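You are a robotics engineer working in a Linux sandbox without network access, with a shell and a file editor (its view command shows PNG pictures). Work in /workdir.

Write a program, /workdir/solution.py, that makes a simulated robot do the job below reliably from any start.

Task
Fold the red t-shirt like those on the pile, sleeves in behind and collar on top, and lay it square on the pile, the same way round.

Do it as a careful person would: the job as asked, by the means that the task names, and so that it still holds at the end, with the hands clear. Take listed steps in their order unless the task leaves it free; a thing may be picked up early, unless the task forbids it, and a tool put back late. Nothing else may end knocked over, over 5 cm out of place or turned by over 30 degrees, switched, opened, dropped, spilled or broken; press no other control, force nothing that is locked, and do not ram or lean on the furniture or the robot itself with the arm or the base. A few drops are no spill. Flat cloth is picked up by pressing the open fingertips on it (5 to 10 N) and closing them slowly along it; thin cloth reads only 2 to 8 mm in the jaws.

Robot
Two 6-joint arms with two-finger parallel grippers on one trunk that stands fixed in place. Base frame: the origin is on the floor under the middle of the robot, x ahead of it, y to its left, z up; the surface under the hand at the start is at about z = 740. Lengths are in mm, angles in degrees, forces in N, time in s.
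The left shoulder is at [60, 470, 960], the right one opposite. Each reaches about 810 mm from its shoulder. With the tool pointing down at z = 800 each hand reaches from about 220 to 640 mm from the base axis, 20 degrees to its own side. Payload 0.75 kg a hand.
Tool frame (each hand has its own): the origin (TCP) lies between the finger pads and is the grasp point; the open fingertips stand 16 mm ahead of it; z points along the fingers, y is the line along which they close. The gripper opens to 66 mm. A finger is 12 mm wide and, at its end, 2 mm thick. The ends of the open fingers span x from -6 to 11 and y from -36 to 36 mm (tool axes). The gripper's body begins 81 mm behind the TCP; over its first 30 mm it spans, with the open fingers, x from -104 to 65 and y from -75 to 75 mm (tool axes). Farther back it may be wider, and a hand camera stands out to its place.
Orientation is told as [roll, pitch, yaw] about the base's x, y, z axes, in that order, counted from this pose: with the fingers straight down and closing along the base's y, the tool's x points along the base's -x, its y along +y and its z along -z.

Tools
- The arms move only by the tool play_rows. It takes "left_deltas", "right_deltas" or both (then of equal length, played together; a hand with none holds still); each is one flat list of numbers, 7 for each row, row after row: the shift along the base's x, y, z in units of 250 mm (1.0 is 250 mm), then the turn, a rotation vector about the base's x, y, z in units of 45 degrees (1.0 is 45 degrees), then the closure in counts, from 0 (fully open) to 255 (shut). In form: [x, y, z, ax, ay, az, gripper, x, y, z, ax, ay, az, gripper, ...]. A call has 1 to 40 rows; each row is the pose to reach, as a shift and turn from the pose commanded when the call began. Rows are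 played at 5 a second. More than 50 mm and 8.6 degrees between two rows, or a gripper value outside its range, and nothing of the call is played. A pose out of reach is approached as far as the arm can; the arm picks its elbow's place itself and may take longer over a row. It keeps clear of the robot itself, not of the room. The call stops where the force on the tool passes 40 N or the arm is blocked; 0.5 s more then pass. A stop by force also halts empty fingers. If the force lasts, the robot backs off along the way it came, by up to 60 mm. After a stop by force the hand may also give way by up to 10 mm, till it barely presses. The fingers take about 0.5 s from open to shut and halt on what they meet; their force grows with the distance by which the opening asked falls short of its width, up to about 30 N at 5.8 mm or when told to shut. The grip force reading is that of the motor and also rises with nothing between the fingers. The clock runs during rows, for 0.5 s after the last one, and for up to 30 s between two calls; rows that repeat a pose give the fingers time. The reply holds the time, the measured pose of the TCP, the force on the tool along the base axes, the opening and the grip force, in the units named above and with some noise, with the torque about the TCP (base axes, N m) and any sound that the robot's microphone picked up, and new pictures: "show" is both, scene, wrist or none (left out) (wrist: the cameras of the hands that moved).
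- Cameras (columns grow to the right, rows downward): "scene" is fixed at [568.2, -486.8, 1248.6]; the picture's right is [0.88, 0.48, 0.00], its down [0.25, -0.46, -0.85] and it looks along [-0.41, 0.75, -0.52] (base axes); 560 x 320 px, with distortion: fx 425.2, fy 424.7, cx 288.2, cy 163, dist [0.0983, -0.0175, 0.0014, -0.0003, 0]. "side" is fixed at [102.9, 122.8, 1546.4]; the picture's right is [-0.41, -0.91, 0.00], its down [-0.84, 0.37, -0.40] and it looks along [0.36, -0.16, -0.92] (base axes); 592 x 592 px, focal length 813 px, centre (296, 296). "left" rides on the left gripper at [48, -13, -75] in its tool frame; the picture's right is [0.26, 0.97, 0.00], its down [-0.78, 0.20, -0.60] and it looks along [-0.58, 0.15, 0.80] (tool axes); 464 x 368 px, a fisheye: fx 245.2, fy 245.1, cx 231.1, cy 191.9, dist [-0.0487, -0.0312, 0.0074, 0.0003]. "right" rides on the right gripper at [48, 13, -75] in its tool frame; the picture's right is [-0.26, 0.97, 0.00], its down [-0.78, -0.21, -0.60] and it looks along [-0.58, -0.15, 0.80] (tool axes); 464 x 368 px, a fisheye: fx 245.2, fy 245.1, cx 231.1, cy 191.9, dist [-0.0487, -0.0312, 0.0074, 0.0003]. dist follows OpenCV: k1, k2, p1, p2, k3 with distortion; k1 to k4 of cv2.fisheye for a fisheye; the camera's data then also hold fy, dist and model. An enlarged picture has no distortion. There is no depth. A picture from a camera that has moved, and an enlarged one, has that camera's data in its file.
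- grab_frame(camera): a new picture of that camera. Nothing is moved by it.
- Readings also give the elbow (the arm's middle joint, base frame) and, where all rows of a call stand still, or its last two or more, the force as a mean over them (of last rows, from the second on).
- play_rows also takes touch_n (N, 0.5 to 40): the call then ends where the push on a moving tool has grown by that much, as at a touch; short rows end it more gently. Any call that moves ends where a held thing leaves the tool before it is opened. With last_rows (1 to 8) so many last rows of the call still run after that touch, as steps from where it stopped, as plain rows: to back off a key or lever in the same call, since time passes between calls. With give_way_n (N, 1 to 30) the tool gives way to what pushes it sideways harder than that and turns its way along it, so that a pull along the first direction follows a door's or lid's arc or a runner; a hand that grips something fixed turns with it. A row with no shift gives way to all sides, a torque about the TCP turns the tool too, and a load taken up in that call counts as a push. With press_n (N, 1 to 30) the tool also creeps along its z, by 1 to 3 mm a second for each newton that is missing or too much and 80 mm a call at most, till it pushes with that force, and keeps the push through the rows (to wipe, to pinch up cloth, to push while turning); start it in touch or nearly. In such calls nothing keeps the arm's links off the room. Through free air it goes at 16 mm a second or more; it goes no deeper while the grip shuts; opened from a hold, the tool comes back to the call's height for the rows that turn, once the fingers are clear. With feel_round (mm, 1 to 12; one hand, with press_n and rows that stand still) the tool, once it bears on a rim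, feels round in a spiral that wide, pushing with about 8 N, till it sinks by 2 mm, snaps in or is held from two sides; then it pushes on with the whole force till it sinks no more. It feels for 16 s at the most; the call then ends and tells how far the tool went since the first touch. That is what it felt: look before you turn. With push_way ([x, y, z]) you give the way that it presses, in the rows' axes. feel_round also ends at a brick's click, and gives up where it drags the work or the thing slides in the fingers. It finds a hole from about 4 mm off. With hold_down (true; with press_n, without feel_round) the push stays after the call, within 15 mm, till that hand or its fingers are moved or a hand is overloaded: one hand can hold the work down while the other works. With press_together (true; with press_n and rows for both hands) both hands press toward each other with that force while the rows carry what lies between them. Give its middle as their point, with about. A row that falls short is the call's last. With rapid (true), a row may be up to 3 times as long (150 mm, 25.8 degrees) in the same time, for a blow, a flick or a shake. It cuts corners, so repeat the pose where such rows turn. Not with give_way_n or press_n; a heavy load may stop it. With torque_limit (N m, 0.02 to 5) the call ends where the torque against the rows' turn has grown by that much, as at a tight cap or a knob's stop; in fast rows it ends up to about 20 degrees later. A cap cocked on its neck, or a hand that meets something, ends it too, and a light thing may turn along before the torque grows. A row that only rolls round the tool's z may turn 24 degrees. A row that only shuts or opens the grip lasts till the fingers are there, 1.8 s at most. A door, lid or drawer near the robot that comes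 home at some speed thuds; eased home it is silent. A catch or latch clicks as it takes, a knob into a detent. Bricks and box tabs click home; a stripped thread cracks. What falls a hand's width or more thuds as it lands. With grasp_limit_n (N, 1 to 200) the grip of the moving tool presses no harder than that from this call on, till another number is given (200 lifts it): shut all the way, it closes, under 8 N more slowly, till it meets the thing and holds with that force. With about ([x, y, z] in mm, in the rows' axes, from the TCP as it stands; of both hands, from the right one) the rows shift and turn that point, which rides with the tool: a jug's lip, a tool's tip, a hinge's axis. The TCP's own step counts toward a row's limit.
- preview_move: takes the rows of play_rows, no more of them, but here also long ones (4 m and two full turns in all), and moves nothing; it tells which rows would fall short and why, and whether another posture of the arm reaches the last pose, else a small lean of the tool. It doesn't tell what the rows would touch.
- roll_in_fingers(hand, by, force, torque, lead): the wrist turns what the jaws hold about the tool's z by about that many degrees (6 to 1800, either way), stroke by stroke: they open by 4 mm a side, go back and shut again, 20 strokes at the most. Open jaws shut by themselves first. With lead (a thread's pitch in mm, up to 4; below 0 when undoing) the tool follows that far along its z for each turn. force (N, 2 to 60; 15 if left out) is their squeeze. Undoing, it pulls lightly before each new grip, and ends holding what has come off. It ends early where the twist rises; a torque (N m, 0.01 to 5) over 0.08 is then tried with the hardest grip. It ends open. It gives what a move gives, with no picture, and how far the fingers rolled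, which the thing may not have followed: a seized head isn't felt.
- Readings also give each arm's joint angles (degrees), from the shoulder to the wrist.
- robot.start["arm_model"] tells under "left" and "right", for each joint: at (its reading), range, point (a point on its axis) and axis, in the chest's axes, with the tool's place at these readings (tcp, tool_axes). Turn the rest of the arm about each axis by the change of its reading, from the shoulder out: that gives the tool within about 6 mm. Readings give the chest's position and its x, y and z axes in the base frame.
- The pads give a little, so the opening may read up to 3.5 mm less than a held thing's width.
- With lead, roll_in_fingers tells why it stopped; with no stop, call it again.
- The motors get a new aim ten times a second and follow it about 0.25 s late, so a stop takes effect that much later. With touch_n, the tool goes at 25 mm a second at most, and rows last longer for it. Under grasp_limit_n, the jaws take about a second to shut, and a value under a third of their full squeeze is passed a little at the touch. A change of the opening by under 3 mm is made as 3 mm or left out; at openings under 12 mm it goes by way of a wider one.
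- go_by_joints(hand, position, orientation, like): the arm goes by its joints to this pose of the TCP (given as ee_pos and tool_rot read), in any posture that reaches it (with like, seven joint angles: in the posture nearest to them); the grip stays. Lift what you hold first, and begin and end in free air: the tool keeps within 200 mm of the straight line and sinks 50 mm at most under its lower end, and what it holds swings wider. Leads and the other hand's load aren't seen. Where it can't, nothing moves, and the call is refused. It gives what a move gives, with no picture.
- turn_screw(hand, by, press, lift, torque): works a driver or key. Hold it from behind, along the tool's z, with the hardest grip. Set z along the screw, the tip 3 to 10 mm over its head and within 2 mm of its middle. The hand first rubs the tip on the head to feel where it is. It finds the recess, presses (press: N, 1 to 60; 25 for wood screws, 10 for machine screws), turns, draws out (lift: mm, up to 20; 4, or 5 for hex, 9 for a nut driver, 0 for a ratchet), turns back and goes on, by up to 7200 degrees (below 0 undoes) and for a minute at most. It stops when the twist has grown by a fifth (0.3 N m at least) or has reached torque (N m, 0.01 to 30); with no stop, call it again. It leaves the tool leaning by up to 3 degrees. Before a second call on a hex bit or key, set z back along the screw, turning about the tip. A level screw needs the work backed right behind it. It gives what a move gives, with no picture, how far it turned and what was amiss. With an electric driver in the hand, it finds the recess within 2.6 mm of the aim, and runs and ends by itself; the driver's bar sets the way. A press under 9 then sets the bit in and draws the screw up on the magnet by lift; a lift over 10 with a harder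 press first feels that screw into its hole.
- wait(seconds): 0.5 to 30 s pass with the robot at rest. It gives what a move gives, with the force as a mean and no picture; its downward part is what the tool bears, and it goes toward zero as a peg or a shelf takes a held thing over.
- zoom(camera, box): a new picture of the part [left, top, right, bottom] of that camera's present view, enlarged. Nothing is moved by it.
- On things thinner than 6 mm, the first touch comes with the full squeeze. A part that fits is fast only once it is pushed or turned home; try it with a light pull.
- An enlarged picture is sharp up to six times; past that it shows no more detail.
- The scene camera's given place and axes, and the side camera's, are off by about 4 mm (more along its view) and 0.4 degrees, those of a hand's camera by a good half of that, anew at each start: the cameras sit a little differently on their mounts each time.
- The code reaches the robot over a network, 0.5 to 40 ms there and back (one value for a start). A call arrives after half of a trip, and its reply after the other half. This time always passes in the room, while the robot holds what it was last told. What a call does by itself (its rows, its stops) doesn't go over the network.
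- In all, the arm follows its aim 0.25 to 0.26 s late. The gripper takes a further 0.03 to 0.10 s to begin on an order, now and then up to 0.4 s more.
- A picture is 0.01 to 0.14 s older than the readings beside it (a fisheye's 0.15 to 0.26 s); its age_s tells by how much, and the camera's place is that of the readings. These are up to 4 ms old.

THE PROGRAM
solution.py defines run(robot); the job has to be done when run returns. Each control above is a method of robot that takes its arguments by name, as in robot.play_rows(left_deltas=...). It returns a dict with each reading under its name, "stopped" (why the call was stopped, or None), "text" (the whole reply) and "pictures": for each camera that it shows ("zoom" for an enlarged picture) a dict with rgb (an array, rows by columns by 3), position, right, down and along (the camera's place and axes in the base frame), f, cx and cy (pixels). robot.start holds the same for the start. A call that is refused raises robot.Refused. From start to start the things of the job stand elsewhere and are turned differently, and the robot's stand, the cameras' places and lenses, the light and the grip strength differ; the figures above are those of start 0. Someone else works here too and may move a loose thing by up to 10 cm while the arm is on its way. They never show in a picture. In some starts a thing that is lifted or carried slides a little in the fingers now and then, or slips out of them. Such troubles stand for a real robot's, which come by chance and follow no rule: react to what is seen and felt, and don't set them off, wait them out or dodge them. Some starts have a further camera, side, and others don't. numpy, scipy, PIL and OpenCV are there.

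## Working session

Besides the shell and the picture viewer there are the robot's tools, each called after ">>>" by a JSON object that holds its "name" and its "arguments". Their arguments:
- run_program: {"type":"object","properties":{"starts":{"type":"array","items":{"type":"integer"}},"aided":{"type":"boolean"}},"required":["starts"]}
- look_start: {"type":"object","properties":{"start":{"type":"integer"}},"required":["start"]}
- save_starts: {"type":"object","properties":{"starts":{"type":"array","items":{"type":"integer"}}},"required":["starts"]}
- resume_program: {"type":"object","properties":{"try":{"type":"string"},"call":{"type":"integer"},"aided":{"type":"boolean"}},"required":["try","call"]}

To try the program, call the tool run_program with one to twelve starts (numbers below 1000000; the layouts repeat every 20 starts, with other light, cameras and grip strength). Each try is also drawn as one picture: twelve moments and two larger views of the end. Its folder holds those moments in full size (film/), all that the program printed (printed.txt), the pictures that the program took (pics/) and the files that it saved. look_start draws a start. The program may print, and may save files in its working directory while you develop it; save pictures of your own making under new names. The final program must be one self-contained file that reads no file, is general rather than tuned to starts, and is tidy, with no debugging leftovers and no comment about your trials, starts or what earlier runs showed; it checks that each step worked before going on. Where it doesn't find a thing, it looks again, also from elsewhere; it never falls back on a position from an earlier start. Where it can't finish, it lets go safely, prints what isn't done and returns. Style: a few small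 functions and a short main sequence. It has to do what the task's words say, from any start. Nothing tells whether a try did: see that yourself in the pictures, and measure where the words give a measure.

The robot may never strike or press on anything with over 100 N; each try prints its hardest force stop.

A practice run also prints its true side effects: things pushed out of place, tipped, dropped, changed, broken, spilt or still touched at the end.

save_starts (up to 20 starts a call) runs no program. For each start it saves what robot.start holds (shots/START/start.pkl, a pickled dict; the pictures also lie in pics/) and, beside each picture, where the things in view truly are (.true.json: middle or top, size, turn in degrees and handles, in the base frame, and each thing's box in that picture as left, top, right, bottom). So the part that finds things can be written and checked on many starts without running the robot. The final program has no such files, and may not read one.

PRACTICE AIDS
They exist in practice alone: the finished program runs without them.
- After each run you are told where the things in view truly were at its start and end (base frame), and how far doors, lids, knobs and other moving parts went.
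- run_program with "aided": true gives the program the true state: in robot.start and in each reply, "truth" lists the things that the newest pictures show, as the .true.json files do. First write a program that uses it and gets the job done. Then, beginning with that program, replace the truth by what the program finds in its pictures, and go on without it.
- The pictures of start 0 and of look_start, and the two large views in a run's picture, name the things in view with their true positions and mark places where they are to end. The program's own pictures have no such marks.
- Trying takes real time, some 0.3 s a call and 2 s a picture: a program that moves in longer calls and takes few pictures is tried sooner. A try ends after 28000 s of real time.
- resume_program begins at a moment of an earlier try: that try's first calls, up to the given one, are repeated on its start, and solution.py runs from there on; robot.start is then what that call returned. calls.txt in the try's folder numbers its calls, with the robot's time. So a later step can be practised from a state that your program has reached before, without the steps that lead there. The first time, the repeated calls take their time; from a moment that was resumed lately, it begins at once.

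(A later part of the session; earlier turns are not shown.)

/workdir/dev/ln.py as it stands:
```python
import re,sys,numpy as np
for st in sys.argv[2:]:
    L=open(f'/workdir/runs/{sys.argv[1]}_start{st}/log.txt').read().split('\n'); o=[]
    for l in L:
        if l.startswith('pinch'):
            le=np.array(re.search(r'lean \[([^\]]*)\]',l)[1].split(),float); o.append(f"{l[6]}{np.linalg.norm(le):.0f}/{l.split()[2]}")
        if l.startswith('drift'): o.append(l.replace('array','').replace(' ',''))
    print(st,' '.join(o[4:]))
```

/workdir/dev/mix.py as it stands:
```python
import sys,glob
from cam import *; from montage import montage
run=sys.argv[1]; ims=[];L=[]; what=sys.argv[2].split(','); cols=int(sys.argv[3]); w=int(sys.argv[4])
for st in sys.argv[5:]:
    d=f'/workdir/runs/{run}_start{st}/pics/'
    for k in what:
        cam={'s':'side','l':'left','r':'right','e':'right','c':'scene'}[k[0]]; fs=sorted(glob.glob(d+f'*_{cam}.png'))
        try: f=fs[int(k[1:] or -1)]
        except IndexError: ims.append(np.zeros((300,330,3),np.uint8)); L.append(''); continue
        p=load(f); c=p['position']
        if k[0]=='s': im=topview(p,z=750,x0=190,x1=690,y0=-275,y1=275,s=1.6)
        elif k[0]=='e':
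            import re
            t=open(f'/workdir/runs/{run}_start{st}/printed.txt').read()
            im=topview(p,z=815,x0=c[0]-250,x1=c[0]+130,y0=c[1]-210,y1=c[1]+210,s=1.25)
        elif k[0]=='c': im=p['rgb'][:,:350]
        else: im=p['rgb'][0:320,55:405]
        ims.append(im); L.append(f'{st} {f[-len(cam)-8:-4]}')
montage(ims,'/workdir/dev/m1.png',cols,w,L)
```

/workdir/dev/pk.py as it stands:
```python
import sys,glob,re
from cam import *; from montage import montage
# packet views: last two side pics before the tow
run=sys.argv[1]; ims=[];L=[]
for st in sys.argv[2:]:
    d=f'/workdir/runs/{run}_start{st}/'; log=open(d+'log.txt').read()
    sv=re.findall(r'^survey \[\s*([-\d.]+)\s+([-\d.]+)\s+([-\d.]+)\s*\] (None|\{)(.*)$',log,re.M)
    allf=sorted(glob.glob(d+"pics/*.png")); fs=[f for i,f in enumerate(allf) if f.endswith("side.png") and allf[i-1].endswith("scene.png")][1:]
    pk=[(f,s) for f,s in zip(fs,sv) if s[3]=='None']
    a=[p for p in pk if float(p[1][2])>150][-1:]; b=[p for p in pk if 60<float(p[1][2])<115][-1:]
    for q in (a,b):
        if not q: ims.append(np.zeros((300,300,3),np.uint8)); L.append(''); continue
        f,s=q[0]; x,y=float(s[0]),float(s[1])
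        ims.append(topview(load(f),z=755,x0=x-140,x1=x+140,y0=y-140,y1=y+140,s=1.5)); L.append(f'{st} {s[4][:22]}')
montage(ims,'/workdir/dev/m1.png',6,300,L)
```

>>> {"name": "run_program", "arguments": {"starts": [20,21,25,26,35,39,50,52,55,57,59,13], "aided": true}}

```text
start 20: the program ran to its end; ended at 170 s after 127 calls; force stops 0; side effects: none; picture: runs/022_start20/film.png
truly, at the start (base frame, mm): red t-shirt middle [421.0, 0.0, 742.0], its own corners (two of the hem, then the upper outer ends) [[189.0, -167.0, 742.0], [190.0, 166.0, 742.0], [536.0, 252.0, 743.0], [536.0, -253.0, 743.0]], the middle of its top edge [624.0, 0.0, 742.0], 100% lying open; folded red t-shirt middle [411.0, -410.0, 792.0], turned -90.0 degrees; folded red t-shirt middle [419.0, -404.0, 771.0], turned -88.0 degrees; folded red t-shirt middle [411.0, -412.0, 750.0], turned -91.0 degrees
truly, at the end (base frame, mm): red t-shirt middle [399.0, -417.0, 814.0], its own corners (two of the hem, then the upper outer ends) [[497.0, -374.0, 812.0], [492.0, -449.0, 811.0], [445.0, -407.0, 815.0], [413.0, -425.0, 812.0]], the middle of its top edge [501.0, -420.0, 805.0], 29% lying open; folded red t-shirt middle [397.0, -421.0, 792.0], turned -93.0 degrees; folded red t-shirt middle [419.0, -404.0, 771.0], turned -88.0 degrees; folded red t-shirt middle [411.0, -412.0, 750.0], turned -91.0 degrees
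The shirt is folded and lies on the pile.

start 21: the program ran to its end; ended at 145 s after 103 calls; force stops 0; side effects: none; picture: runs/022_start21/film.png
truly, at the start (base frame, mm): red t-shirt middle [421.0, 0.0, 742.0], its own corners (two of the hem, then the upper outer ends) [[189.0, -167.0, 742.0], [190.0, 166.0, 742.0], [536.0, 252.0, 743.0], [536.0, -253.0, 743.0]], the middle of its top edge [624.0, 0.0, 742.0], 100% lying open
truly, at the end (base frame, mm): red t-shirt middle [357.0, -446.0, 814.0], its own corners (two of the hem, then the upper outer ends) [[443.0, -397.0, 812.0], [447.0, -464.0, 812.0], [404.0, -419.0, 808.0], [377.0, -446.0, 811.0]], the middle of its top edge [467.0, -452.0, 804.0], 30% lying open; folded red t-shirt middle [367.0, -454.0, 792.0], turned -86.0 degrees; folded red t-shirt middle [383.0, -434.0, 771.0], turned -84.0 degrees; folded red t-shirt middle [378.0, -443.0, 750.0], turned -86.0 degrees
The shirt is folded and lies on the pile.

start 25: the program ran to its end; ended at 149 s after 94 calls; force stops 0; side effects: none; picture: runs/022_start25/film.png
truly, at the start (base frame, mm): red t-shirt middle [421.0, 0.0, 742.0], its own corners (two of the hem, then the upper outer ends) [[189.0, -167.0, 742.0], [190.0, 166.0, 742.0], [536.0, 252.0, 743.0], [536.0, -253.0, 743.0]], the middle of its top edge [624.0, 0.0, 742.0], 100% lying open; folded red t-shirt middle [390.0, -401.0, 792.0], turned -98.0 degrees; folded red t-shirt middle [396.0, -402.0, 771.0], turned -97.0 degrees; folded red t-shirt middle [389.0, -409.0, 750.0], turned -99.0 degrees
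truly, at the end (base frame, mm): red t-shirt middle [369.0, -396.0, 814.0], its own corners (two of the hem, then the upper outer ends) [[476.0, -363.0, 812.0], [454.0, -441.0, 812.0], [417.0, -409.0, 807.0], [380.0, -371.0, 807.0]], the middle of its top edge [474.0, -415.0, 806.0], 28% lying open; folded red t-shirt middle [382.0, -406.0, 792.0], turned -99.0 degrees; folded red t-shirt middle [395.0, -402.0, 771.0], turned -97.0 degrees; folded red t-shirt middle [389.0, -409.0, 750.0], turned -99.0 degrees
The shirt is folded and lies on the pile.

start 26: the program ran to its end; ended at 169 s after 129 calls; force stops 0; side effects: none; picture: runs/022_start26/film.png
truly, at the start (base frame, mm): red t-shirt middle [421.0, 0.0, 742.0], its own corners (two of the hem, then the upper outer ends) [[190.0, -167.0, 742.0], [190.0, 166.0, 742.0], [536.0, 252.0, 743.0], [536.0, -252.0, 743.0]], the middle of its top edge [624.0, 0.0, 742.0], 100% lying open; folded red t-shirt middle [348.0, -373.0, 792.0], turned -96.0 degrees; folded red t-shirt middle [353.0, -372.0, 771.0], turned -95.0 degrees; folded red t-shirt middle [347.0, -380.0, 750.0], turned -97.0 degrees
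truly, at the end (base frame, mm): red t-shirt middle [331.0, -372.0, 815.0], its own corners (two of the hem, then the upper outer ends) [[431.0, -347.0, 813.0], [422.0, -403.0, 812.0], [344.0, -348.0, 813.0], [320.0, -410.0, 828.0]], the middle of its top edge [440.0, -386.0, 804.0], 27% lying open; folded red t-shirt middle [341.0, -375.0, 792.0], turned -97.0 degrees; folded red t-shirt middle [353.0, -372.0, 771.0], turned -95.0 degrees; folded red t-shirt middle [347.0, -380.0, 750.0], turned -97.0 degrees
The shirt is folded and lies on the pile.

start 35: the program ran to its end; ended at 155 s after 106 calls; force stops 0; side effects: none; picture: runs/022_start35/film.png
truly, at the start (base frame, mm): red t-shirt middle [421.0, 0.0, 742.0], its own corners (two of the hem, then the upper outer ends) [[190.0, -167.0, 742.0], [190.0, 166.0, 742.0], [536.0, 252.0, 743.0], [536.0, -252.0, 743.0]], the middle of its top edge [624.0, 0.0, 742.0], 100% lying open; folded red t-shirt middle [450.0, -423.0, 792.0], turned -95.0 degrees; folded red t-shirt middle [455.0, -422.0, 771.0], turned -94.0 degrees; folded red t-shirt middle [449.0, -430.0, 750.0], turned -97.0 degrees
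truly, at the end (base frame, mm): red t-shirt middle [435.0, -431.0, 814.0], its own corners (two of the hem, then the upper outer ends) [[536.0, -398.0, 812.0], [524.0, -459.0, 814.0], [491.0, -405.0, 812.0], [459.0, -476.0, 819.0]], the middle of its top edge [541.0, -448.0, 806.0], 28% lying open; folded red t-shirt middle [442.0, -428.0, 792.0], turned -97.0 degrees; folded red t-shirt middle [455.0, -422.0, 771.0], turned -94.0 degrees; folded red t-shirt middle [449.0, -430.0, 750.0], turned -97.0 degrees
The shirt is folded and lies on the pile.

start 39: the program ran to its end; ended at 154 s after 105 calls; force stops 0; side effects: none; picture: runs/022_start39/film.png
truly, at the start (base frame, mm): red t-shirt middle [421.0, 0.0, 742.0], its own corners (two of the hem, then the upper outer ends) [[189.0, -167.0, 742.0], [190.0, 166.0, 742.0], [536.0, 252.0, 743.0], [536.0, -253.0, 743.0]], the middle of its top edge [624.0, 0.0, 742.0], 100% lying open; folded red t-shirt middle [374.0, -435.0, 792.0], turned -108.0 degrees; folded red t-shirt middle [379.0, -434.0, 771.0], turned -107.0 degrees; folded red t-shirt middle [372.0, -437.0, 750.0], turned -110.0 degrees
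truly, at the end (base frame, mm): red t-shirt middle [354.0, -442.0, 815.0], its own corners (two of the hem, then the upper outer ends) [[464.0, -448.0, 817.0], [438.0, -494.0, 812.0], [382.0, -436.0, 815.0], [326.0, -484.0, 820.0]], the middle of its top edge [454.0, -491.0, 811.0], 27% lying open; folded red t-shirt middle [372.0, -436.0, 792.0], turned -109.0 degrees; folded red t-shirt middle [379.0, -434.0, 771.0], turned -107.0 degrees; folded red t-shirt middle [372.0, -437.0, 750.0], turned -110.0 degrees
The shirt is folded and lies on the pile.

start 50: the program ran to its end; ended at 176 s after 128 calls; force stops 0; side effects: none; picture: runs/022_start50/film.png
truly, at the start (base frame, mm): red t-shirt middle [421.0, 0.0, 742.0], its own corners (two of the hem, then the upper outer ends) [[189.0, -167.0, 742.0], [190.0, 166.0, 742.0], [536.0, 252.0, 743.0], [536.0, -253.0, 743.0]], the middle of its top edge [624.0, 0.0, 742.0], 100% lying open; folded red t-shirt middle [383.0, -409.0, 792.0], turned -120.0 degrees; folded red t-shirt middle [388.0, -403.0, 771.0], turned -118.0 degrees
truly, at the end (base frame, mm): red t-shirt middle [372.0, -407.0, 813.0], its own corners (two of the hem, then the upper outer ends) [[481.0, -423.0, 812.0], [442.0, -484.0, 813.0], [428.0, -427.0, 808.0], [370.0, -413.0, 812.0]], the middle of its top edge [455.0, -461.0, 809.0], 29% lying open; folded red t-shirt middle [372.0, -409.0, 792.0], turned -123.0 degrees; folded red t-shirt middle [388.0, -403.0, 771.0], turned -119.0 degrees; folded red t-shirt middle [380.0, -406.0, 750.0], turned -121.0 degrees
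The shirt is folded and lies on the pile.

start 52: the program ran to its end; ended at 151 s after 102 calls; force stops 0; side effects: none; picture: runs/022_start52/film.png
truly, at the start (base frame, mm): red t-shirt middle [421.0, 0.0, 742.0], its own corners (two of the hem, then the upper outer ends) [[189.0, -167.0, 742.0], [190.0, 166.0, 742.0], [536.0, 252.0, 743.0], [536.0, -253.0, 743.0]], the middle of its top edge [624.0, 0.0, 742.0], 100% lying open; folded red t-shirt middle [456.0, -419.0, 792.0], turned -113.0 degrees; folded red t-shirt middle [461.0, -415.0, 771.0], turned -112.0 degrees; folded red t-shirt middle [453.0, -417.0, 750.0], turned -115.0 degrees
truly, at the end (base frame, mm): red t-shirt middle [444.0, -419.0, 814.0], its own corners (two of the hem, then the upper outer ends) [[545.0, -433.0, 812.0], [516.0, -479.0, 815.0], [496.0, -454.0, 810.0], [462.0, -432.0, 820.0]], the middle of its top edge [538.0, -464.0, 813.0], 28% lying open; folded red t-shirt middle [443.0, -423.0, 792.0], turned -118.0 degrees; folded red t-shirt middle [461.0, -415.0, 771.0], turned -112.0 degrees; folded red t-shirt middle [453.0, -417.0, 750.0], turned -115.0 degrees
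The shirt is folded and lies on the pile.

start 55: the program ran to its end; ended at 150 s after 100 calls; force stops 0; side effects: none; picture: runs/022_start55/film.png
truly, at the start (base frame, mm): red t-shirt middle [421.0, 0.0, 742.0], its own corners (two of the hem, then the upper outer ends) [[189.0, -167.0, 742.0], [190.0, 166.0, 742.0], [536.0, 252.0, 743.0], [536.0, -253.0, 743.0]], the middle of its top edge [624.0, 0.0, 742.0], 100% lying open; folded red t-shirt middle [449.0, -423.0, 792.0], turned -95.0 degrees; folded red t-shirt middle [455.0, -422.0, 771.0], turned -94.0 degrees; folded red t-shirt middle [449.0, -430.0, 750.0], turned -97.0 degrees
truly, at the end (base frame, mm): red t-shirt middle [432.0, -420.0, 814.0], its own corners (two of the hem, then the upper outer ends) [[526.0, -392.0, 811.0], [525.0, -451.0, 812.0], [458.0, -402.0, 810.0], [440.0, -423.0, 827.0]], the middle of its top edge [538.0, -436.0, 811.0], 28% lying open; folded red t-shirt middle [446.0, -427.0, 792.0], turned -96.0 degrees; folded red t-shirt middle [455.0, -422.0, 771.0], turned -94.0 degrees; folded red t-shirt middle [449.0, -430.0, 750.0], turned -97.0 degrees
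The shirt is folded and lies on the pile.

start 57: the program ran to its end; ended at 186 s after 140 calls; force stops 0; side effects: none; picture: runs/022_start57/film.png
truly, at the start (base frame, mm): red t-shirt middle [421.0, 0.0, 742.0], its own corners (two of the hem, then the upper outer ends) [[189.0, -167.0, 742.0], [190.0, 166.0, 742.0], [536.0, 252.0, 743.0], [536.0, -253.0, 743.0]], the middle of its top edge [624.0, 0.0, 742.0], 100% lying open; folded red t-shirt middle [462.0, -462.0, 792.0], turned -107.0 degrees; folded red t-shirt middle [467.0, -461.0, 771.0], turned -106.0 degrees
truly, at the end (base frame, mm): red t-shirt middle [448.0, -457.0, 814.0], its own corners (two of the hem, then the upper outer ends) [[553.0, -445.0, 812.0], [538.0, -500.0, 813.0], [473.0, -436.0, 807.0], [456.0, -457.0, 820.0]], the middle of its top edge [548.0, -491.0, 813.0], 28% lying open; folded red t-shirt middle [457.0, -464.0, 792.0], turned -109.0 degrees; folded red t-shirt middle [467.0, -462.0, 771.0], turned -106.0 degrees; folded red t-shirt middle [460.0, -464.0, 750.0], turned -109.0 degrees
The shirt is folded and lies on the pile.

start 59: the program ran to its end; ended at 151 s after 105 calls; force stops 0; side effects: none; picture: runs/022_start59/film.png
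truly, at the start (base frame, mm): red t-shirt middle [421.0, 0.0, 742.0], its own corners (two of the hem, then the upper outer ends) [[189.0, -167.0, 742.0], [190.0, 166.0, 742.0], [536.0, 252.0, 743.0], [536.0, -253.0, 743.0]], the middle of its top edge [624.0, 0.0, 742.0], 100% lying open; folded red t-shirt middle [374.0, -435.0, 792.0], turned -108.0 degrees; folded red t-shirt middle [379.0, -434.0, 771.0], turned -107.0 degrees; folded red t-shirt middle [372.0, -437.0, 750.0], turned -110.0 degrees
truly, at the end (base frame, mm): red t-shirt middle [363.0, -434.0, 815.0], its own corners (two of the hem, then the upper outer ends) [[459.0, -438.0, 812.0], [447.0, -478.0, 818.0], [407.0, -414.0, 816.0], [371.0, -467.0, 818.0]], the middle of its top edge [457.0, -485.0, 821.0], 27% lying open; folded red t-shirt middle [365.0, -438.0, 792.0], turned -110.0 degrees; folded red t-shirt middle [379.0, -434.0, 771.0], turned -107.0 degrees; folded red t-shirt middle [372.0, -437.0, 750.0], turned -110.0 degrees
The shirt is folded and lies on the pile.

start 13: the program ran to its end; ended at 168 s after 103 calls; force stops 0; side effects: none; picture: runs/022_start13/film.png
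truly, at the start (base frame, mm): red t-shirt middle [421.0, 0.0, 742.0], its own corners (two of the hem, then the upper outer ends) [[189.0, -167.0, 742.0], [190.0, 166.0, 742.0], [536.0, 252.0, 743.0], [536.0, -253.0, 743.0]], the middle of its top edge [624.0, 0.0, 742.0], 100% lying open; folded red t-shirt middle [386.0, -448.0, 792.0], turned -65.0 degrees; folded red t-shirt middle [389.0, -445.0, 771.0], turned -64.0 degrees; folded red t-shirt middle [387.0, -453.0, 750.0], turned -66.0 degrees
truly, at the end (base frame, mm): red t-shirt middle [375.0, -458.0, 815.0], its own corners (two of the hem, then the upper outer ends) [[448.0, -386.0, 815.0], [465.0, -436.0, 818.0], [419.0, -418.0, 810.0], [421.0, -463.0, 815.0]], the middle of its top edge [472.0, -423.0, 811.0], 27% lying open; folded red t-shirt middle [384.0, -454.0, 792.0], turned -66.0 degrees; folded red t-shirt middle [389.0, -446.0, 771.0], turned -64.0 degrees; folded red t-shirt middle [387.0, -453.0, 750.0], turned -66.0 degrees
The shirt is folded and lies on the pile.
```

```bash
cd /workdir/dev; python3 ck.py 022 20 21 25 26 35 39 50 52 55 57 59 13 2>&1 | cut -c1-230; python3 ex.py 022 | cut -c1-200; python3 mix.py 022 r-2 4 400 20 21 25 26 35 39 50 52 55 57 59 13
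```

```text
 20 est [ 2 -7]  -3.0 size [ 213  206    2] 0.93 | true [ 2 -4] ang   -2    0 RR[-111  -90] FR[  93 -112] FL[ 88  95] RL[-106   89] h 32 | top [-14 -11] -3
   nudge [-35.   30.6] [-10.    1.8] z 810 F 8 [-6.  1.]F6 [-14.   2.]F6
 20 est [ 0 -5]  -2.3 size [ 213  201    5] 0.95 | true [-1 -3] ang   -2   -0 RR[-112  -90] FR[  87 -108] FL[ 87  95] RL[-109   90] h 33 | top [-14 -11] -3
   nudge [-35.   18.3] [-7.9  0.3] z 809 F 5 [-5. -1.]F5 [-12.  -1.]F5
 20 est [-1 -3]  -2.1 size [ 212  200    6] 0.95 | true [-2 -3] ang   -2    0 RR[-112  -90] FR[  86 -106] FL[ 86  95] RL[-112   90] h 35 | top [-14 -11] -3
 21 est [-15   0]   0.1 size [ 220  214    2] 0.85 | true [-11  -2] ang   -2   -1 RR[-123  -88] FR[  77 -110] FL[ 76  99] RL[-116   90] h 32 | top [-10  -9] -1
   nudge [ 55.  -18.3] [ 7.7 -5.1] z 809 F 10 [ 4. -1.]F15 [12. -4.]F15
 21 est [-12  -1]  -0.9 size [217 214  -1] 0.87 | true [-9 -3] ang   -2   -1 RR[-121  -88] FR[  79 -111] FL[ 77  98] RL[-115   89] h 34 | top [-10  -9] -1
 25 est [-10  -2]  -0.4 size [ 221  209    5] 0.87 | true [-8 -1] ang    1    2 RR[-116  -93] FR[ 83 -99] FL[  78  103] RL[-122   87] h 39 | top [-7 -6] -1
 26 est [ -3 -13]  -4.1 size [ 222  204    2] 0.93 | true [ 1 -7] ang   -3   -3 RR[-118  -81] FR[  89 -109] FL[ 89  83] RL[-101   78] h 37 | top [-7 -4] -1
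   nudge [10. 55.] [-7.1  9.2] z 809 F 10 [-2.  3.]F11 [-6. 12.]F11
 26 est [-5 -9]  -4.1 size [ 220  202    4] 0.95 | true [-1 -3] ang   -3   -3 RR[-118  -79] FR[  85 -103] FL[ 85  87] RL[-102   81] h 36 | top [-7 -3] -1
   nudge [43.8 55. ] [-4.8  7.8] z 810 F 8 [-1.  3.]F8 [-4.  9.]F10
 26 est [-4 -7]  -3.4 size [ 220  201    6] 0.93 | true [-2 -0] ang   -1   -1 RR[-117  -79] FR[ 88 -97] FL[ 83  94] RL[-104   82] h 36 | top [-7 -3] -1
 35 est [-1 -8]  -1.8 size [ 218  197    1] 0.78 | true [-3 -7] ang   -2   -2 RR[-115  -91] FR[  83 -110] FL[ 87  90] RL[-110   83] h 35 | top [-7 -6] -2
   nudge [-35.   42.8] [-6.6  3.5] z 809 F 7 [-2.  0.]F7 [-9.  3.]F6
 35 est [-3 -8]  -1.7 size [ 217  198    0] 0.78 | true [-5 -7] ang   -1   -1 RR[-115  -92] FR[  82 -108] FL[ 84  92] RL[-114   82] h 34 | top [-8 -6] -2
 39 est [-4 -5]  -2.5 size [215 206  -6] 0.98 | true [ -3 -10] ang   -4   -3 RR[-115  -86] FR[  79 -113] FL[ 89  79] RL[-109   78] h 35 | top [-2 -2] -1
 50 est [  1 -13]  -2.5 size [212 209  -3] 0.96 | true [  4 -13] ang   -4   -4 RR[-108  -90] FR[  78 -128] FL[ 99  90] RL[-100   77] h 38 | top [-9 -6] -3
   nudge [-23.8  55. ] [-9.2  7.8] z 810 F 5 [-7.  7.]F5 [-10.   9.]F7
 50 est [ -3 -13]  -2.8 size [208 210  -3] 0.96 | true [  0 -10] ang   -4   -3 RR[-108  -89] FR[  75 -125] FL[ 96  94] RL[-106   81] h 37 | top [-10  -5] -3
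   nudge [-12.5  55. ] [-6.2  8.1] z 810 F 6 [-4.  4.]F6 [-7.  8.]F7
 50 est [ -3 -10]  -2.7 size [208 214  -3] 1.0 | true [-1 -8] ang   -3   -3 RR[-109  -88] FR[  74 -122] FL[ 94  96] RL[-108   82] h 37 | top [-10  -5] -3
 52 est [ -8 -15]  -0.6 size [217 214  -0] 0.85 | true [-3 -5] ang   -1   -3 RR[-114  -90] FR[ 77 -99] FL[ 91  86] RL[-109   81] h 37 | top [-10  -9] -4
   nudge [-1.2 55. ] [ 1.1 11.2] z 809 F 12 [ 3.  4.]F17 [  5.  11.]F14
 52 est [-7 -8]  -3.2 size [215 222  -5] 0.85 | true [-2  0] ang   -2   -4 RR[-113  -82] FR[ 76 -96] FL[ 94  90] RL[-107   88] h 37 | top [-10  -9] -5
 55 est [-8 -2]   0.6 size [ 218  207    3] 0.76 | true [-7 -3] ang    1    2 RR[-112  -89] FR[  81 -103] FL[  77  101] RL[-118   80] h 37 | top [-3 -4] -1
 57 est [-7 -5]   4.0 size [216 207  -3] 0.82 | true [-2 -1] ang    4    5 RR[-103  -92] FR[ 93 -94] FL[  79  106] RL[-121   78] h 36 | top [-4 -3] -2
   nudge [-23.8  55. ] [4.5 3. ] z 811 F 10 [ 2.  1.]F15 [ 7.  4.]F16
 57 est [-7 -3]   3.1 size [215 207  -3] 0.82 | true [-1  0] ang    3    4 RR[-104  -88] FR[ 93 -94] FL[  80  103] RL[-119   80] h 34 | top [-3 -3] -2
   nudge [ 43.8 -55. ] [-4.2 -4. ] z 810 F 9 [-1. -0.]F10 [-4. -3.]F8 [-7. -5.]F8
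 57 est [-6 -5]   2.4 size [216 209  -5] 0.84 | true [-2 -1] ang    2    3 RR[-105  -88] FR[ 89 -98] FL[  81  101] RL[-119   80] h 34 | top [-4 -3] -2
 59 est [ 2  1]  -1.3 size [ 219  195    6] 0.98 | true [ 7 -0] ang   -2   -2 RR[-105  -81] FR[  91 -101] FL[ 93  92] RL[-93  89] h 37 | top [-8 -6] -2
   nudge [-35.  -18.3] [-8.7 -5.4] z 808 F 9 [-4. -2.]F8 [-12.  -6.]F6
 59 est [-1  2]  -1.1 size [ 220  192    7] 0.98 | true [ 4 -2] ang   -2   -3 RR[-109  -83] FR[  86 -100] FL[ 90  89] RL[-96  88] h 36 | top [-8 -6] -2
 13 est [-11  -3]   1.9 size [ 218  205    2] 0.95 | true [-5 -2] ang    1   -0 RR[-115  -90] FR[ 82 -96] FL[ 81  93] RL[-111   84] h 37 | top [-5 -4] -1
   nudge [55.  42.8] [ 6.5 -4.1] z 810 F 11 [ 2. -1.]F19 [ 9. -4.]F18
 13 est [-10  -3]   0.0 size [ 219  204    2] 0.95 | true [-4 -3] ang   -0   -1 RR[-114  -89] FR[ 83 -98] FL[ 82  93] RL[-110   84] h 37 | top [-4 -5] -1
022  13 over rear/front/right/left: first [  0. -19.   1.  -1.] last [ -7. -14.  -4.   5.] 
022  20 over rear/front/right/left: first [-4. -6. 18.  0.] last [-17.   9.   1.  17.] 
022  21 over rear/front/right/left: first [  9. -20.  16.   4.] last [ -3. -10.   5.  15.] 
022  25 over rear/front/right/left: first [  8. -21.   5.   8.] last [  2. -14.  -3.  16.] 
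022  26 over rear/front/right/left: first [  4. -12.  15. -12.] last [-4. -5.  9. -6.] 
022  35 over rear/front/right/left: first [  1. -12.  16.  -5.] last [-8. -5.  7.  4.] 
022  39 over rear/front/right/left: first [  1. -13.  19. -15.] last [ -2. -11.  16. -12.] 
022  50 over rear/front/right/left: first [-7. -7. 33. -5.] last [-19.   2.  22.   7.] BAD
022  52 over rear/front/right/left: first [ -0. -15.   4.  -8.] last [-10.  -4.  -7.   7.] 
022  55 over rear/front/right/left: first [  4. -17.   9.   7.] last [  3. -14.   3.  12.] 
022  57 over rear/front/right/left: first [  7. -14.  -0.  11.] last [ 5. -7. -2. 17.] 
022  59 over rear/front/right/left: first [-10.  -6.   6.  -2.] last [-20.   2.  -3.   7.] 
[[  1. -14.  12.  -1.]
 [ -7.  -6.   4.   7.]] [[ 5.  5.  9.  8.]
 [ 8.  7.  8.  9.]] [ 8.  0.] [ 25.   8.]
```

View /workdir/dev/m1.png

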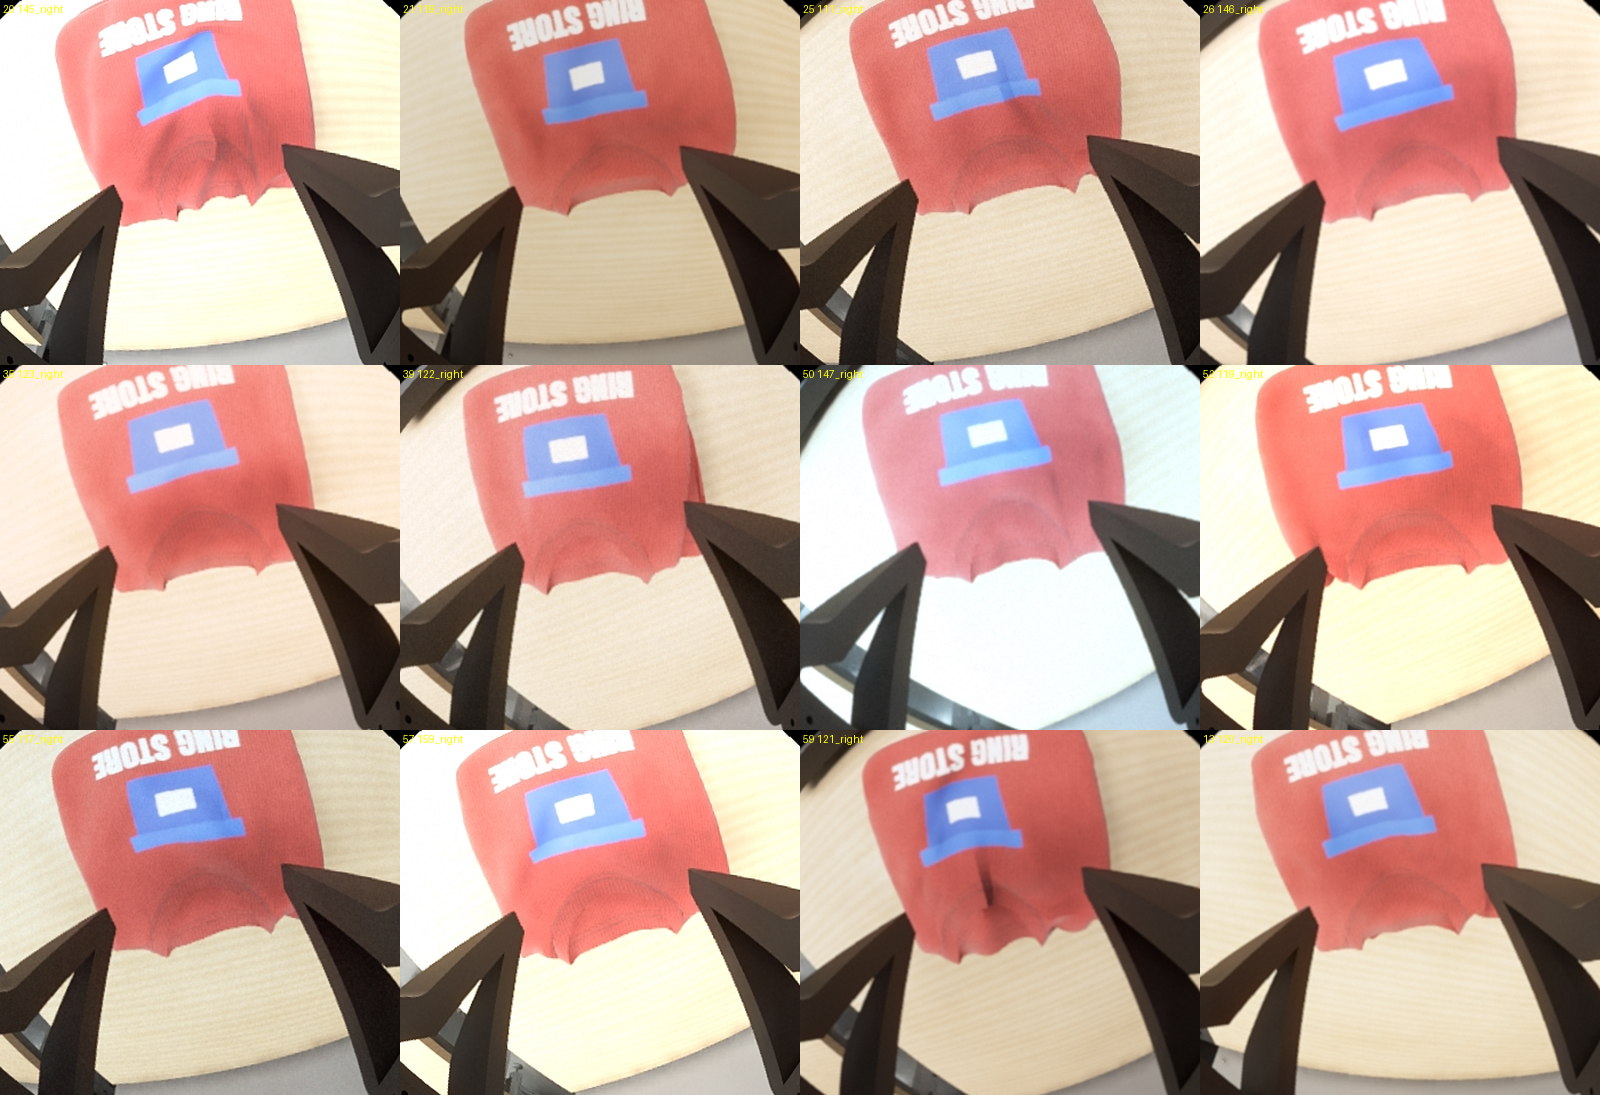

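```bash
cd /workdir/dev; cat mix.py; cat ex.py; cat ck.py; ls ../runs/022_start50 ../runs/022_start50/film
```

```text
import sys,glob
from cam import *; from montage import montage
run=sys.argv[1]; ims=[];L=[]; what=sys.argv[2].split(','); cols=int(sys.argv[3]); w=int(sys.argv[4])
for st in sys.argv[5:]:
    d=f'/workdir/runs/{run}_start{st}/pics/'
    for k in what:
        cam={'s':'side','l':'left','r':'right','e':'right','c':'scene'}[k[0]]; fs=sorted(glob.glob(d+f'*_{cam}.png'))
        try: f=fs[int(k[1:] or -1)]
        except IndexError: ims.append(np.zeros((300,330,3),np.uint8)); L.append(''); continue
        p=load(f); c=p['position']
        if k[0]=='s': im=topview(p,z=750,x0=190,x1=690,y0=-275,y1=275,s=1.6)
        elif k[0]=='e':
            import re
            t=open(f'/workdir/runs/{run}_start{st}/printed.txt').read()
            im=topview(p,z=815,x0=c[0]-250,x1=c[0]+130,y0=c[1]-210,y1=c[1]+210,s=1.25)
        elif k[0]=='c': im=p['rgb'][:,:350]
        else: im=p['rgb'][0:320,55:405]
        ims.append(im); L.append(f'{st} {f[-len(cam)-8:-4]}')
montage(ims,'/workdir/dev/m1.png',cols,w,L)
import re,glob,ast,sys,numpy as np
np.set_printoptions(precision=0,suppress=True,linewidth=250,sign=' ')
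def rot(v,a): c,s=np.cos(np.radians(a)),np.sin(np.radians(a)); return np.asarray(v,float)@np.array([[c,s],[-s,c]])
top=lambda l: np.array([*ast.literal_eval(re.search(r'\[.*\]',l)[0])[:2],float(l.split()[-2])])
ALL=[]
for run in sys.argv[1:]:
  for d in sorted(glob.glob(f'/workdir/runs/{run}_start*')):
    L=open(d+'/log.txt').read().split('\n'); t=[i for i,l in enumerate(L) if l.startswith('tow')]
    if not t: continue
    t=t[-1]; T0=top([l for l in L[:t] if l.startswith('TRUE top')][-1]); ps=[i for i in range(t,len(L)) if L[i].startswith('pile')]
    if not ps: continue
    T=top([l for l in L[ps[0]:] if l.startswith('TRUE top')][0]); r=ast.literal_eval([l for l in L[ps[0]:] if l.startswith('TRUE red')][0][9:])
    out=[]
    for F in (T0,T):
        c=rot(np.array(r['corners']+[r['neck']])[:,:2]-F[:2],-F[2]); out.append([-114.5-c[:,0].min(),c[:,0].max()+8-114.5,-94.5-c[:,1].min(),c[:,1].max()-94.5])
    ALL.append(out); print(run,d.split('start')[-1].rjust(3),'over rear/front/right/left: first',np.array(out[0]),'last',np.array(out[1]),'BAD' if np.abs(out).max()>25 else '')
A=np.array(ALL); print(A.mean(0),A.std(0),(abs(A).max(2)>25).mean(0)*100,(abs(A).max(2)>20).mean(0)*100)
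import sys,re,ast,numpy as np
np.set_printoptions(precision=0,suppress=True,linewidth=250,sign=' ')
def rot(v,a): c,s=np.cos(np.radians(a)),np.sin(np.radians(a)); return np.asarray(v,float)@np.array([[c,s],[-s,c]])
for st in sys.argv[2:]:
    L=open(f'/workdir/runs/{sys.argv[1]}_start{st}/log.txt').read().split('\n')
    t=[i for i,l in enumerate(L) if l.startswith('tow')]
    if not t: print(st,'no tow'); continue
    arr=lambda l: [np.array(x.split(),float) for x in re.findall(r'\[([^\]]*)\]',l)]
    pile=arr(L[t[-1]])[1]; top=lambda l: np.array([*ast.literal_eval(re.search(r'\[.*\]',l)[0])[:2],float(l.split()[-2])])
    T0=top([l for l in L[:t[-1]] if l.startswith('TRUE top')][-1]); out=[]
    for i in range(t[-1],len(L)):
        if L[i].startswith('nudge'):
            M=[l for l in L[i+1:i+9] if l.startswith(('  nudge','  bear'))]; g=lambda l,k: np.array(re.search(k+r'=\[([^\]]*)\]',l)[1].replace(',',' ').split(),float)
            M=M[:[j for j,l in enumerate(M) if g(l,'aim')[2]>860][0]]; j0=max([0]+[j for j,l in enumerate(M) if 'bear' in l]); tip=lambda l:g(l,'aim')[:3]+g(l,'lag')
            out.append('   '+L[i]+f" z {tip(M[j0])[2]:.0f} F {g(M[j0],'F')[2]:.0f} "+' '.join(f"{rot((tip(l)-tip(M[j0]))[:2],-T0[2])}F{g(l,'F')[2]:.0f}" for l in M[j0+1:]))
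        if L[i].startswith('pile'):
            p,size=arr(L[i]); red=[l for l in L[i:] if l.startswith('TRUE red')][0]; T=top([l for l in L[i:] if l.startswith('TRUE top')][0]); r=ast.literal_eval(red[9:])
            c=rot(np.array(r['corners'])[:,:2]-T0[:2],-T0[2]); c=c[np.argsort(np.arctan2(c[:,1],c[:,0]))]; RR,FR,FL,RL=c
            a=np.degrees(np.arctan2(*(FR+FL-RR-RL)[::-1])); b=np.degrees(np.arctan2(*(FL+RL-FR-RR)[::-1]))-90
            out.append(f"{st:>3} est {rot(p[:2]-pile[:2],-pile[2])} {p[2]-pile[2]:5.1f} size {size} {L[i].split()[-1]} | true {c.mean(0)+(11,0)} ang {a:4.0f} {b:4.0f} RR{RR} FR{FR} FL{FL} RL{RL} h {r['top_z']-802:.0f} | top {rot(T[:2]-T0[:2],-T0[2])} {T[2]-T0[2]:.0f}".replace('. ',' ').replace('.]',']'))
    print('\n'.join(out))
../runs/022_start50:
calls.txt
film
film.png
log.txt
pics
printed.txt
solution.py

../runs/022_start50/film:
00_0s.png
01_11s.png
02_30s.png
03_49s.png
04_58s.png
05_78s.png
06_80s.png
07_96s.png
08_112s.png
09_126s.png
10_156s.png
11_176s.png
```

View /workdir/runs/022_start50/film.png

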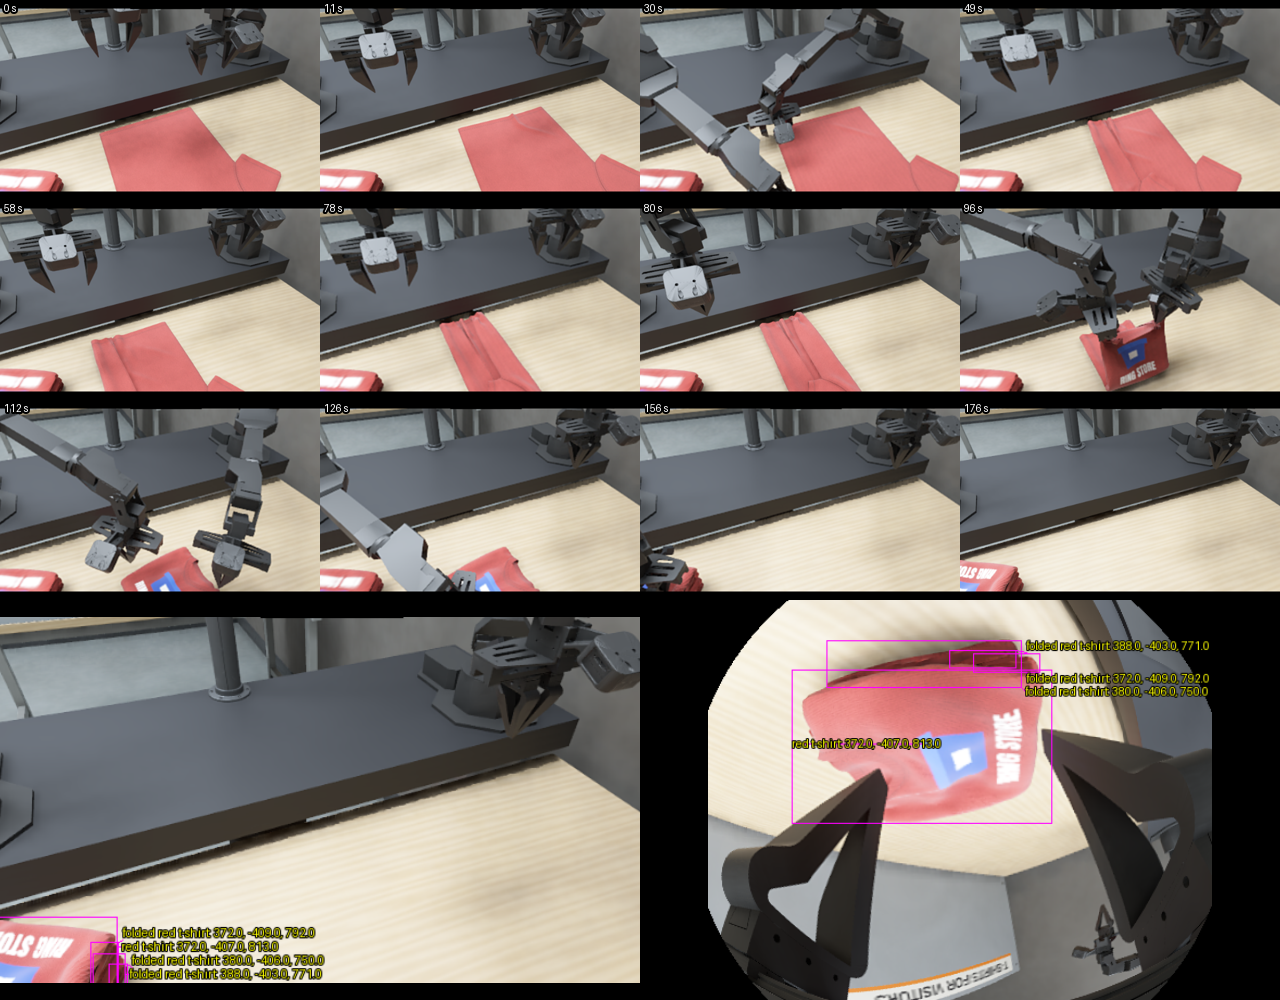

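```bash
cd /workdir/dev; grep "TRUE red" ../runs/022_start50/log.txt | tail -7 | cut -c1-600; python3 pk.py 022 20 21 25 26 35 39 50 52 55 57 59 13 | cut -c1-220; python3 ln.py 022 20 21 25 26 35 39 50 52 55 57 59 13 | cut -c1-220; grep -h stretch ../runs/022_*/log.txt; grep -h PRINT ../runs/022_*/log.txt | sort | uniq -c
```

```text
TRUE red {'centre': [330.0, -16.0, 755.0], 'corners': [[432.0, -96.0, 755.0], [425.0, 81.0, 750.0], [224.0, 74.0, 764.0], [232.0, -111.0, 772.0]], 'top_z': 782.0, 'own_corners': [[239.0, -57.0, 750.0], [238.0, 5.0, 756.0], [284.0, -38.0, 748.0], [330.0, -8.0, 750.0]], 'lies_open': 0.28, 'neck': [223.0, -20.0, 745.0]}
TRUE red {'centre': [467.0, -43.0, 754.0], 'corners': [[566.0, -135.0, 747.0], [554.0, 63.0, 761.0], [365.0, 46.0, 748.0], [391.0, -151.0, 751.0]], 'top_z': 778.0, 'own_corners': [[424.0, 48.0, 750.0], [487.0, 50.0, 755.0], [444.0, 3.0, 748.0], [474.0, -43.0, 750.0]], 'lies_open': 0.27, 'neck': [460.0, 63.0, 743.0]}
TRUE red {'centre': [467.0, -43.0, 754.0], 'corners': [[566.0, -135.0, 747.0], [554.0, 63.0, 761.0], [365.0, 46.0, 748.0], [391.0, -151.0, 751.0]], 'top_z': 778.0, 'own_corners': [[424.0, 48.0, 750.0], [487.0, 50.0, 755.0], [444.0, 3.0, 748.0], [474.0, -43.0, 750.0]], 'lies_open': 0.27, 'neck': [460.0, 63.0, 743.0]}
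TRUE red {'centre': [374.0, -415.0, 814.0], 'corners': [[514.0, -381.0, 808.0], [335.0, -292.0, 813.0], [245.0, -433.0, 817.0], [387.0, -559.0, 797.0]], 'top_z': 840.0, 'own_corners': [[483.0, -433.0, 811.0], [442.0, -486.0, 812.0], [428.0, -430.0, 811.0], [373.0, -419.0, 812.0]], 'lies_open': 0.29, 'neck': [456.0, -480.0, 810.0]}
TRUE red {'centre': [373.0, -410.0, 813.0], 'corners': [[513.0, -376.0, 808.0], [332.0, -286.0, 812.0], [245.0, -432.0, 816.0], [385.0, -555.0, 801.0]], 'top_z': 839.0, 'own_corners': [[482.0, -426.0, 812.0], [442.0, -485.0, 812.0], [428.0, -428.0, 808.0], [371.0, -416.0, 812.0]], 'lies_open': 0.29, 'neck': [456.0, -470.0, 810.0]}
TRUE red {'centre': [372.0, -407.0, 813.0], 'corners': [[512.0, -373.0, 808.0], [330.0, -284.0, 810.0], [245.0, -431.0, 817.0], [386.0, -552.0, 808.0]], 'top_z': 839.0, 'own_corners': [[481.0, -423.0, 812.0], [442.0, -484.0, 813.0], [428.0, -427.0, 808.0], [370.0, -413.0, 812.0]], 'lies_open': 0.29, 'neck': [455.0, -461.0, 809.0]}
TRUE red {'centre': [372.0, -407.0, 813.0], 'corners': [[512.0, -373.0, 808.0], [330.0, -284.0, 810.0], [245.0, -431.0, 817.0], [386.0, -552.0, 808.0]], 'top_z': 839.0, 'own_corners': [[481.0, -423.0, 812.0], [442.0, -484.0, 813.0], [428.0, -427.0, 808.0], [370.0, -413.0, 812.0]], 'lies_open': 0.29, 'neck': [455.0, -461.0, 809.0]}
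20 l30/4.1 r34/4.1 drift[([-15.4,-9.5]),([-5.6,-7.7])] r16/7.1
21 l28/3.6 r30/3.9 drift[([-24.1,2.8]),([-31.6,-6.2])] r15/7.9
25 l27/4.2 r33/4.2 drift[([-28.7,4.5]),([-11.3,-0.8])] r15/8.5
26 l29/4.0 r30/3.4 drift[([-6.9,12.4]),([-8.2,11.7])] r13/7.8
35 l31/4.4 r40/3.4 drift[([-19.8,10.4]),([-12.6,-0.6])] r14/6.5
39 r1/2.5 l35/3.8 r35/3.8 drift[([-27.3,-3.3]),([-14.5,-7.3])] r15/7.5
50 r4/2.9 l31/3.8 r30/4.4 drift[([-28.4,0.2]),([-18.7,-7.4])] r13/7.8
52 l32/4.1 r33/3.9 drift[([-22.4,8.9]),([-18.,-11.])] r11/6.4
55 r1/2.7 l34/4.1 r33/4.3 drift[([-13.4,14.5]),([-8.6,3.8])] r12/8.3
57 r4/2.2 l38/4.1 r26/3.7 drift[([-18.7,-3.8]),([-7.6,0.2])] r19/5.9
59 l35/3.6 r39/4.3 drift[([-25.8,4.6]),([-18.7,-0.9])] r11/8.2
13 l30/3.8 r36/4.3 drift[([-18.7,-3.5]),([-17.8,-1.3])] r14/6.8
stretch [np.float64(22.749999999965627), np.float64(29.999999999955783)]
stretch [np.float64(24.9999999999626), np.float64(27.499999999959034)]
stretch [np.float64(22.999999999965453), np.float64(26.49999999996043)]
stretch [np.float64(21.749999999967308), np.float64(27.249999999959915)]
stretch [np.float64(24.499999999963425), np.float64(24.49999999996342)]
stretch [np.float64(26.24999999996056), np.float64(31.74999999995309)]
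stretch [np.float64(31.24999999995415), np.float64(28.249999999957918)]
stretch [np.float64(24.999999999962867), np.float64(25.2499999999626)]
stretch [np.float64(25.74999999996162), np.float64(28.249999999958323)]
stretch [np.float64(28.74999999995739), np.float64(25.4999999999615)]
stretch [np.float64(30.249999999955882), np.float64(19.74999999996972)]
stretch [np.float64(30.499999999955197), np.float64(30.99999999995448)]
     12 PRINT The shirt is folded and lies on the pile.
```

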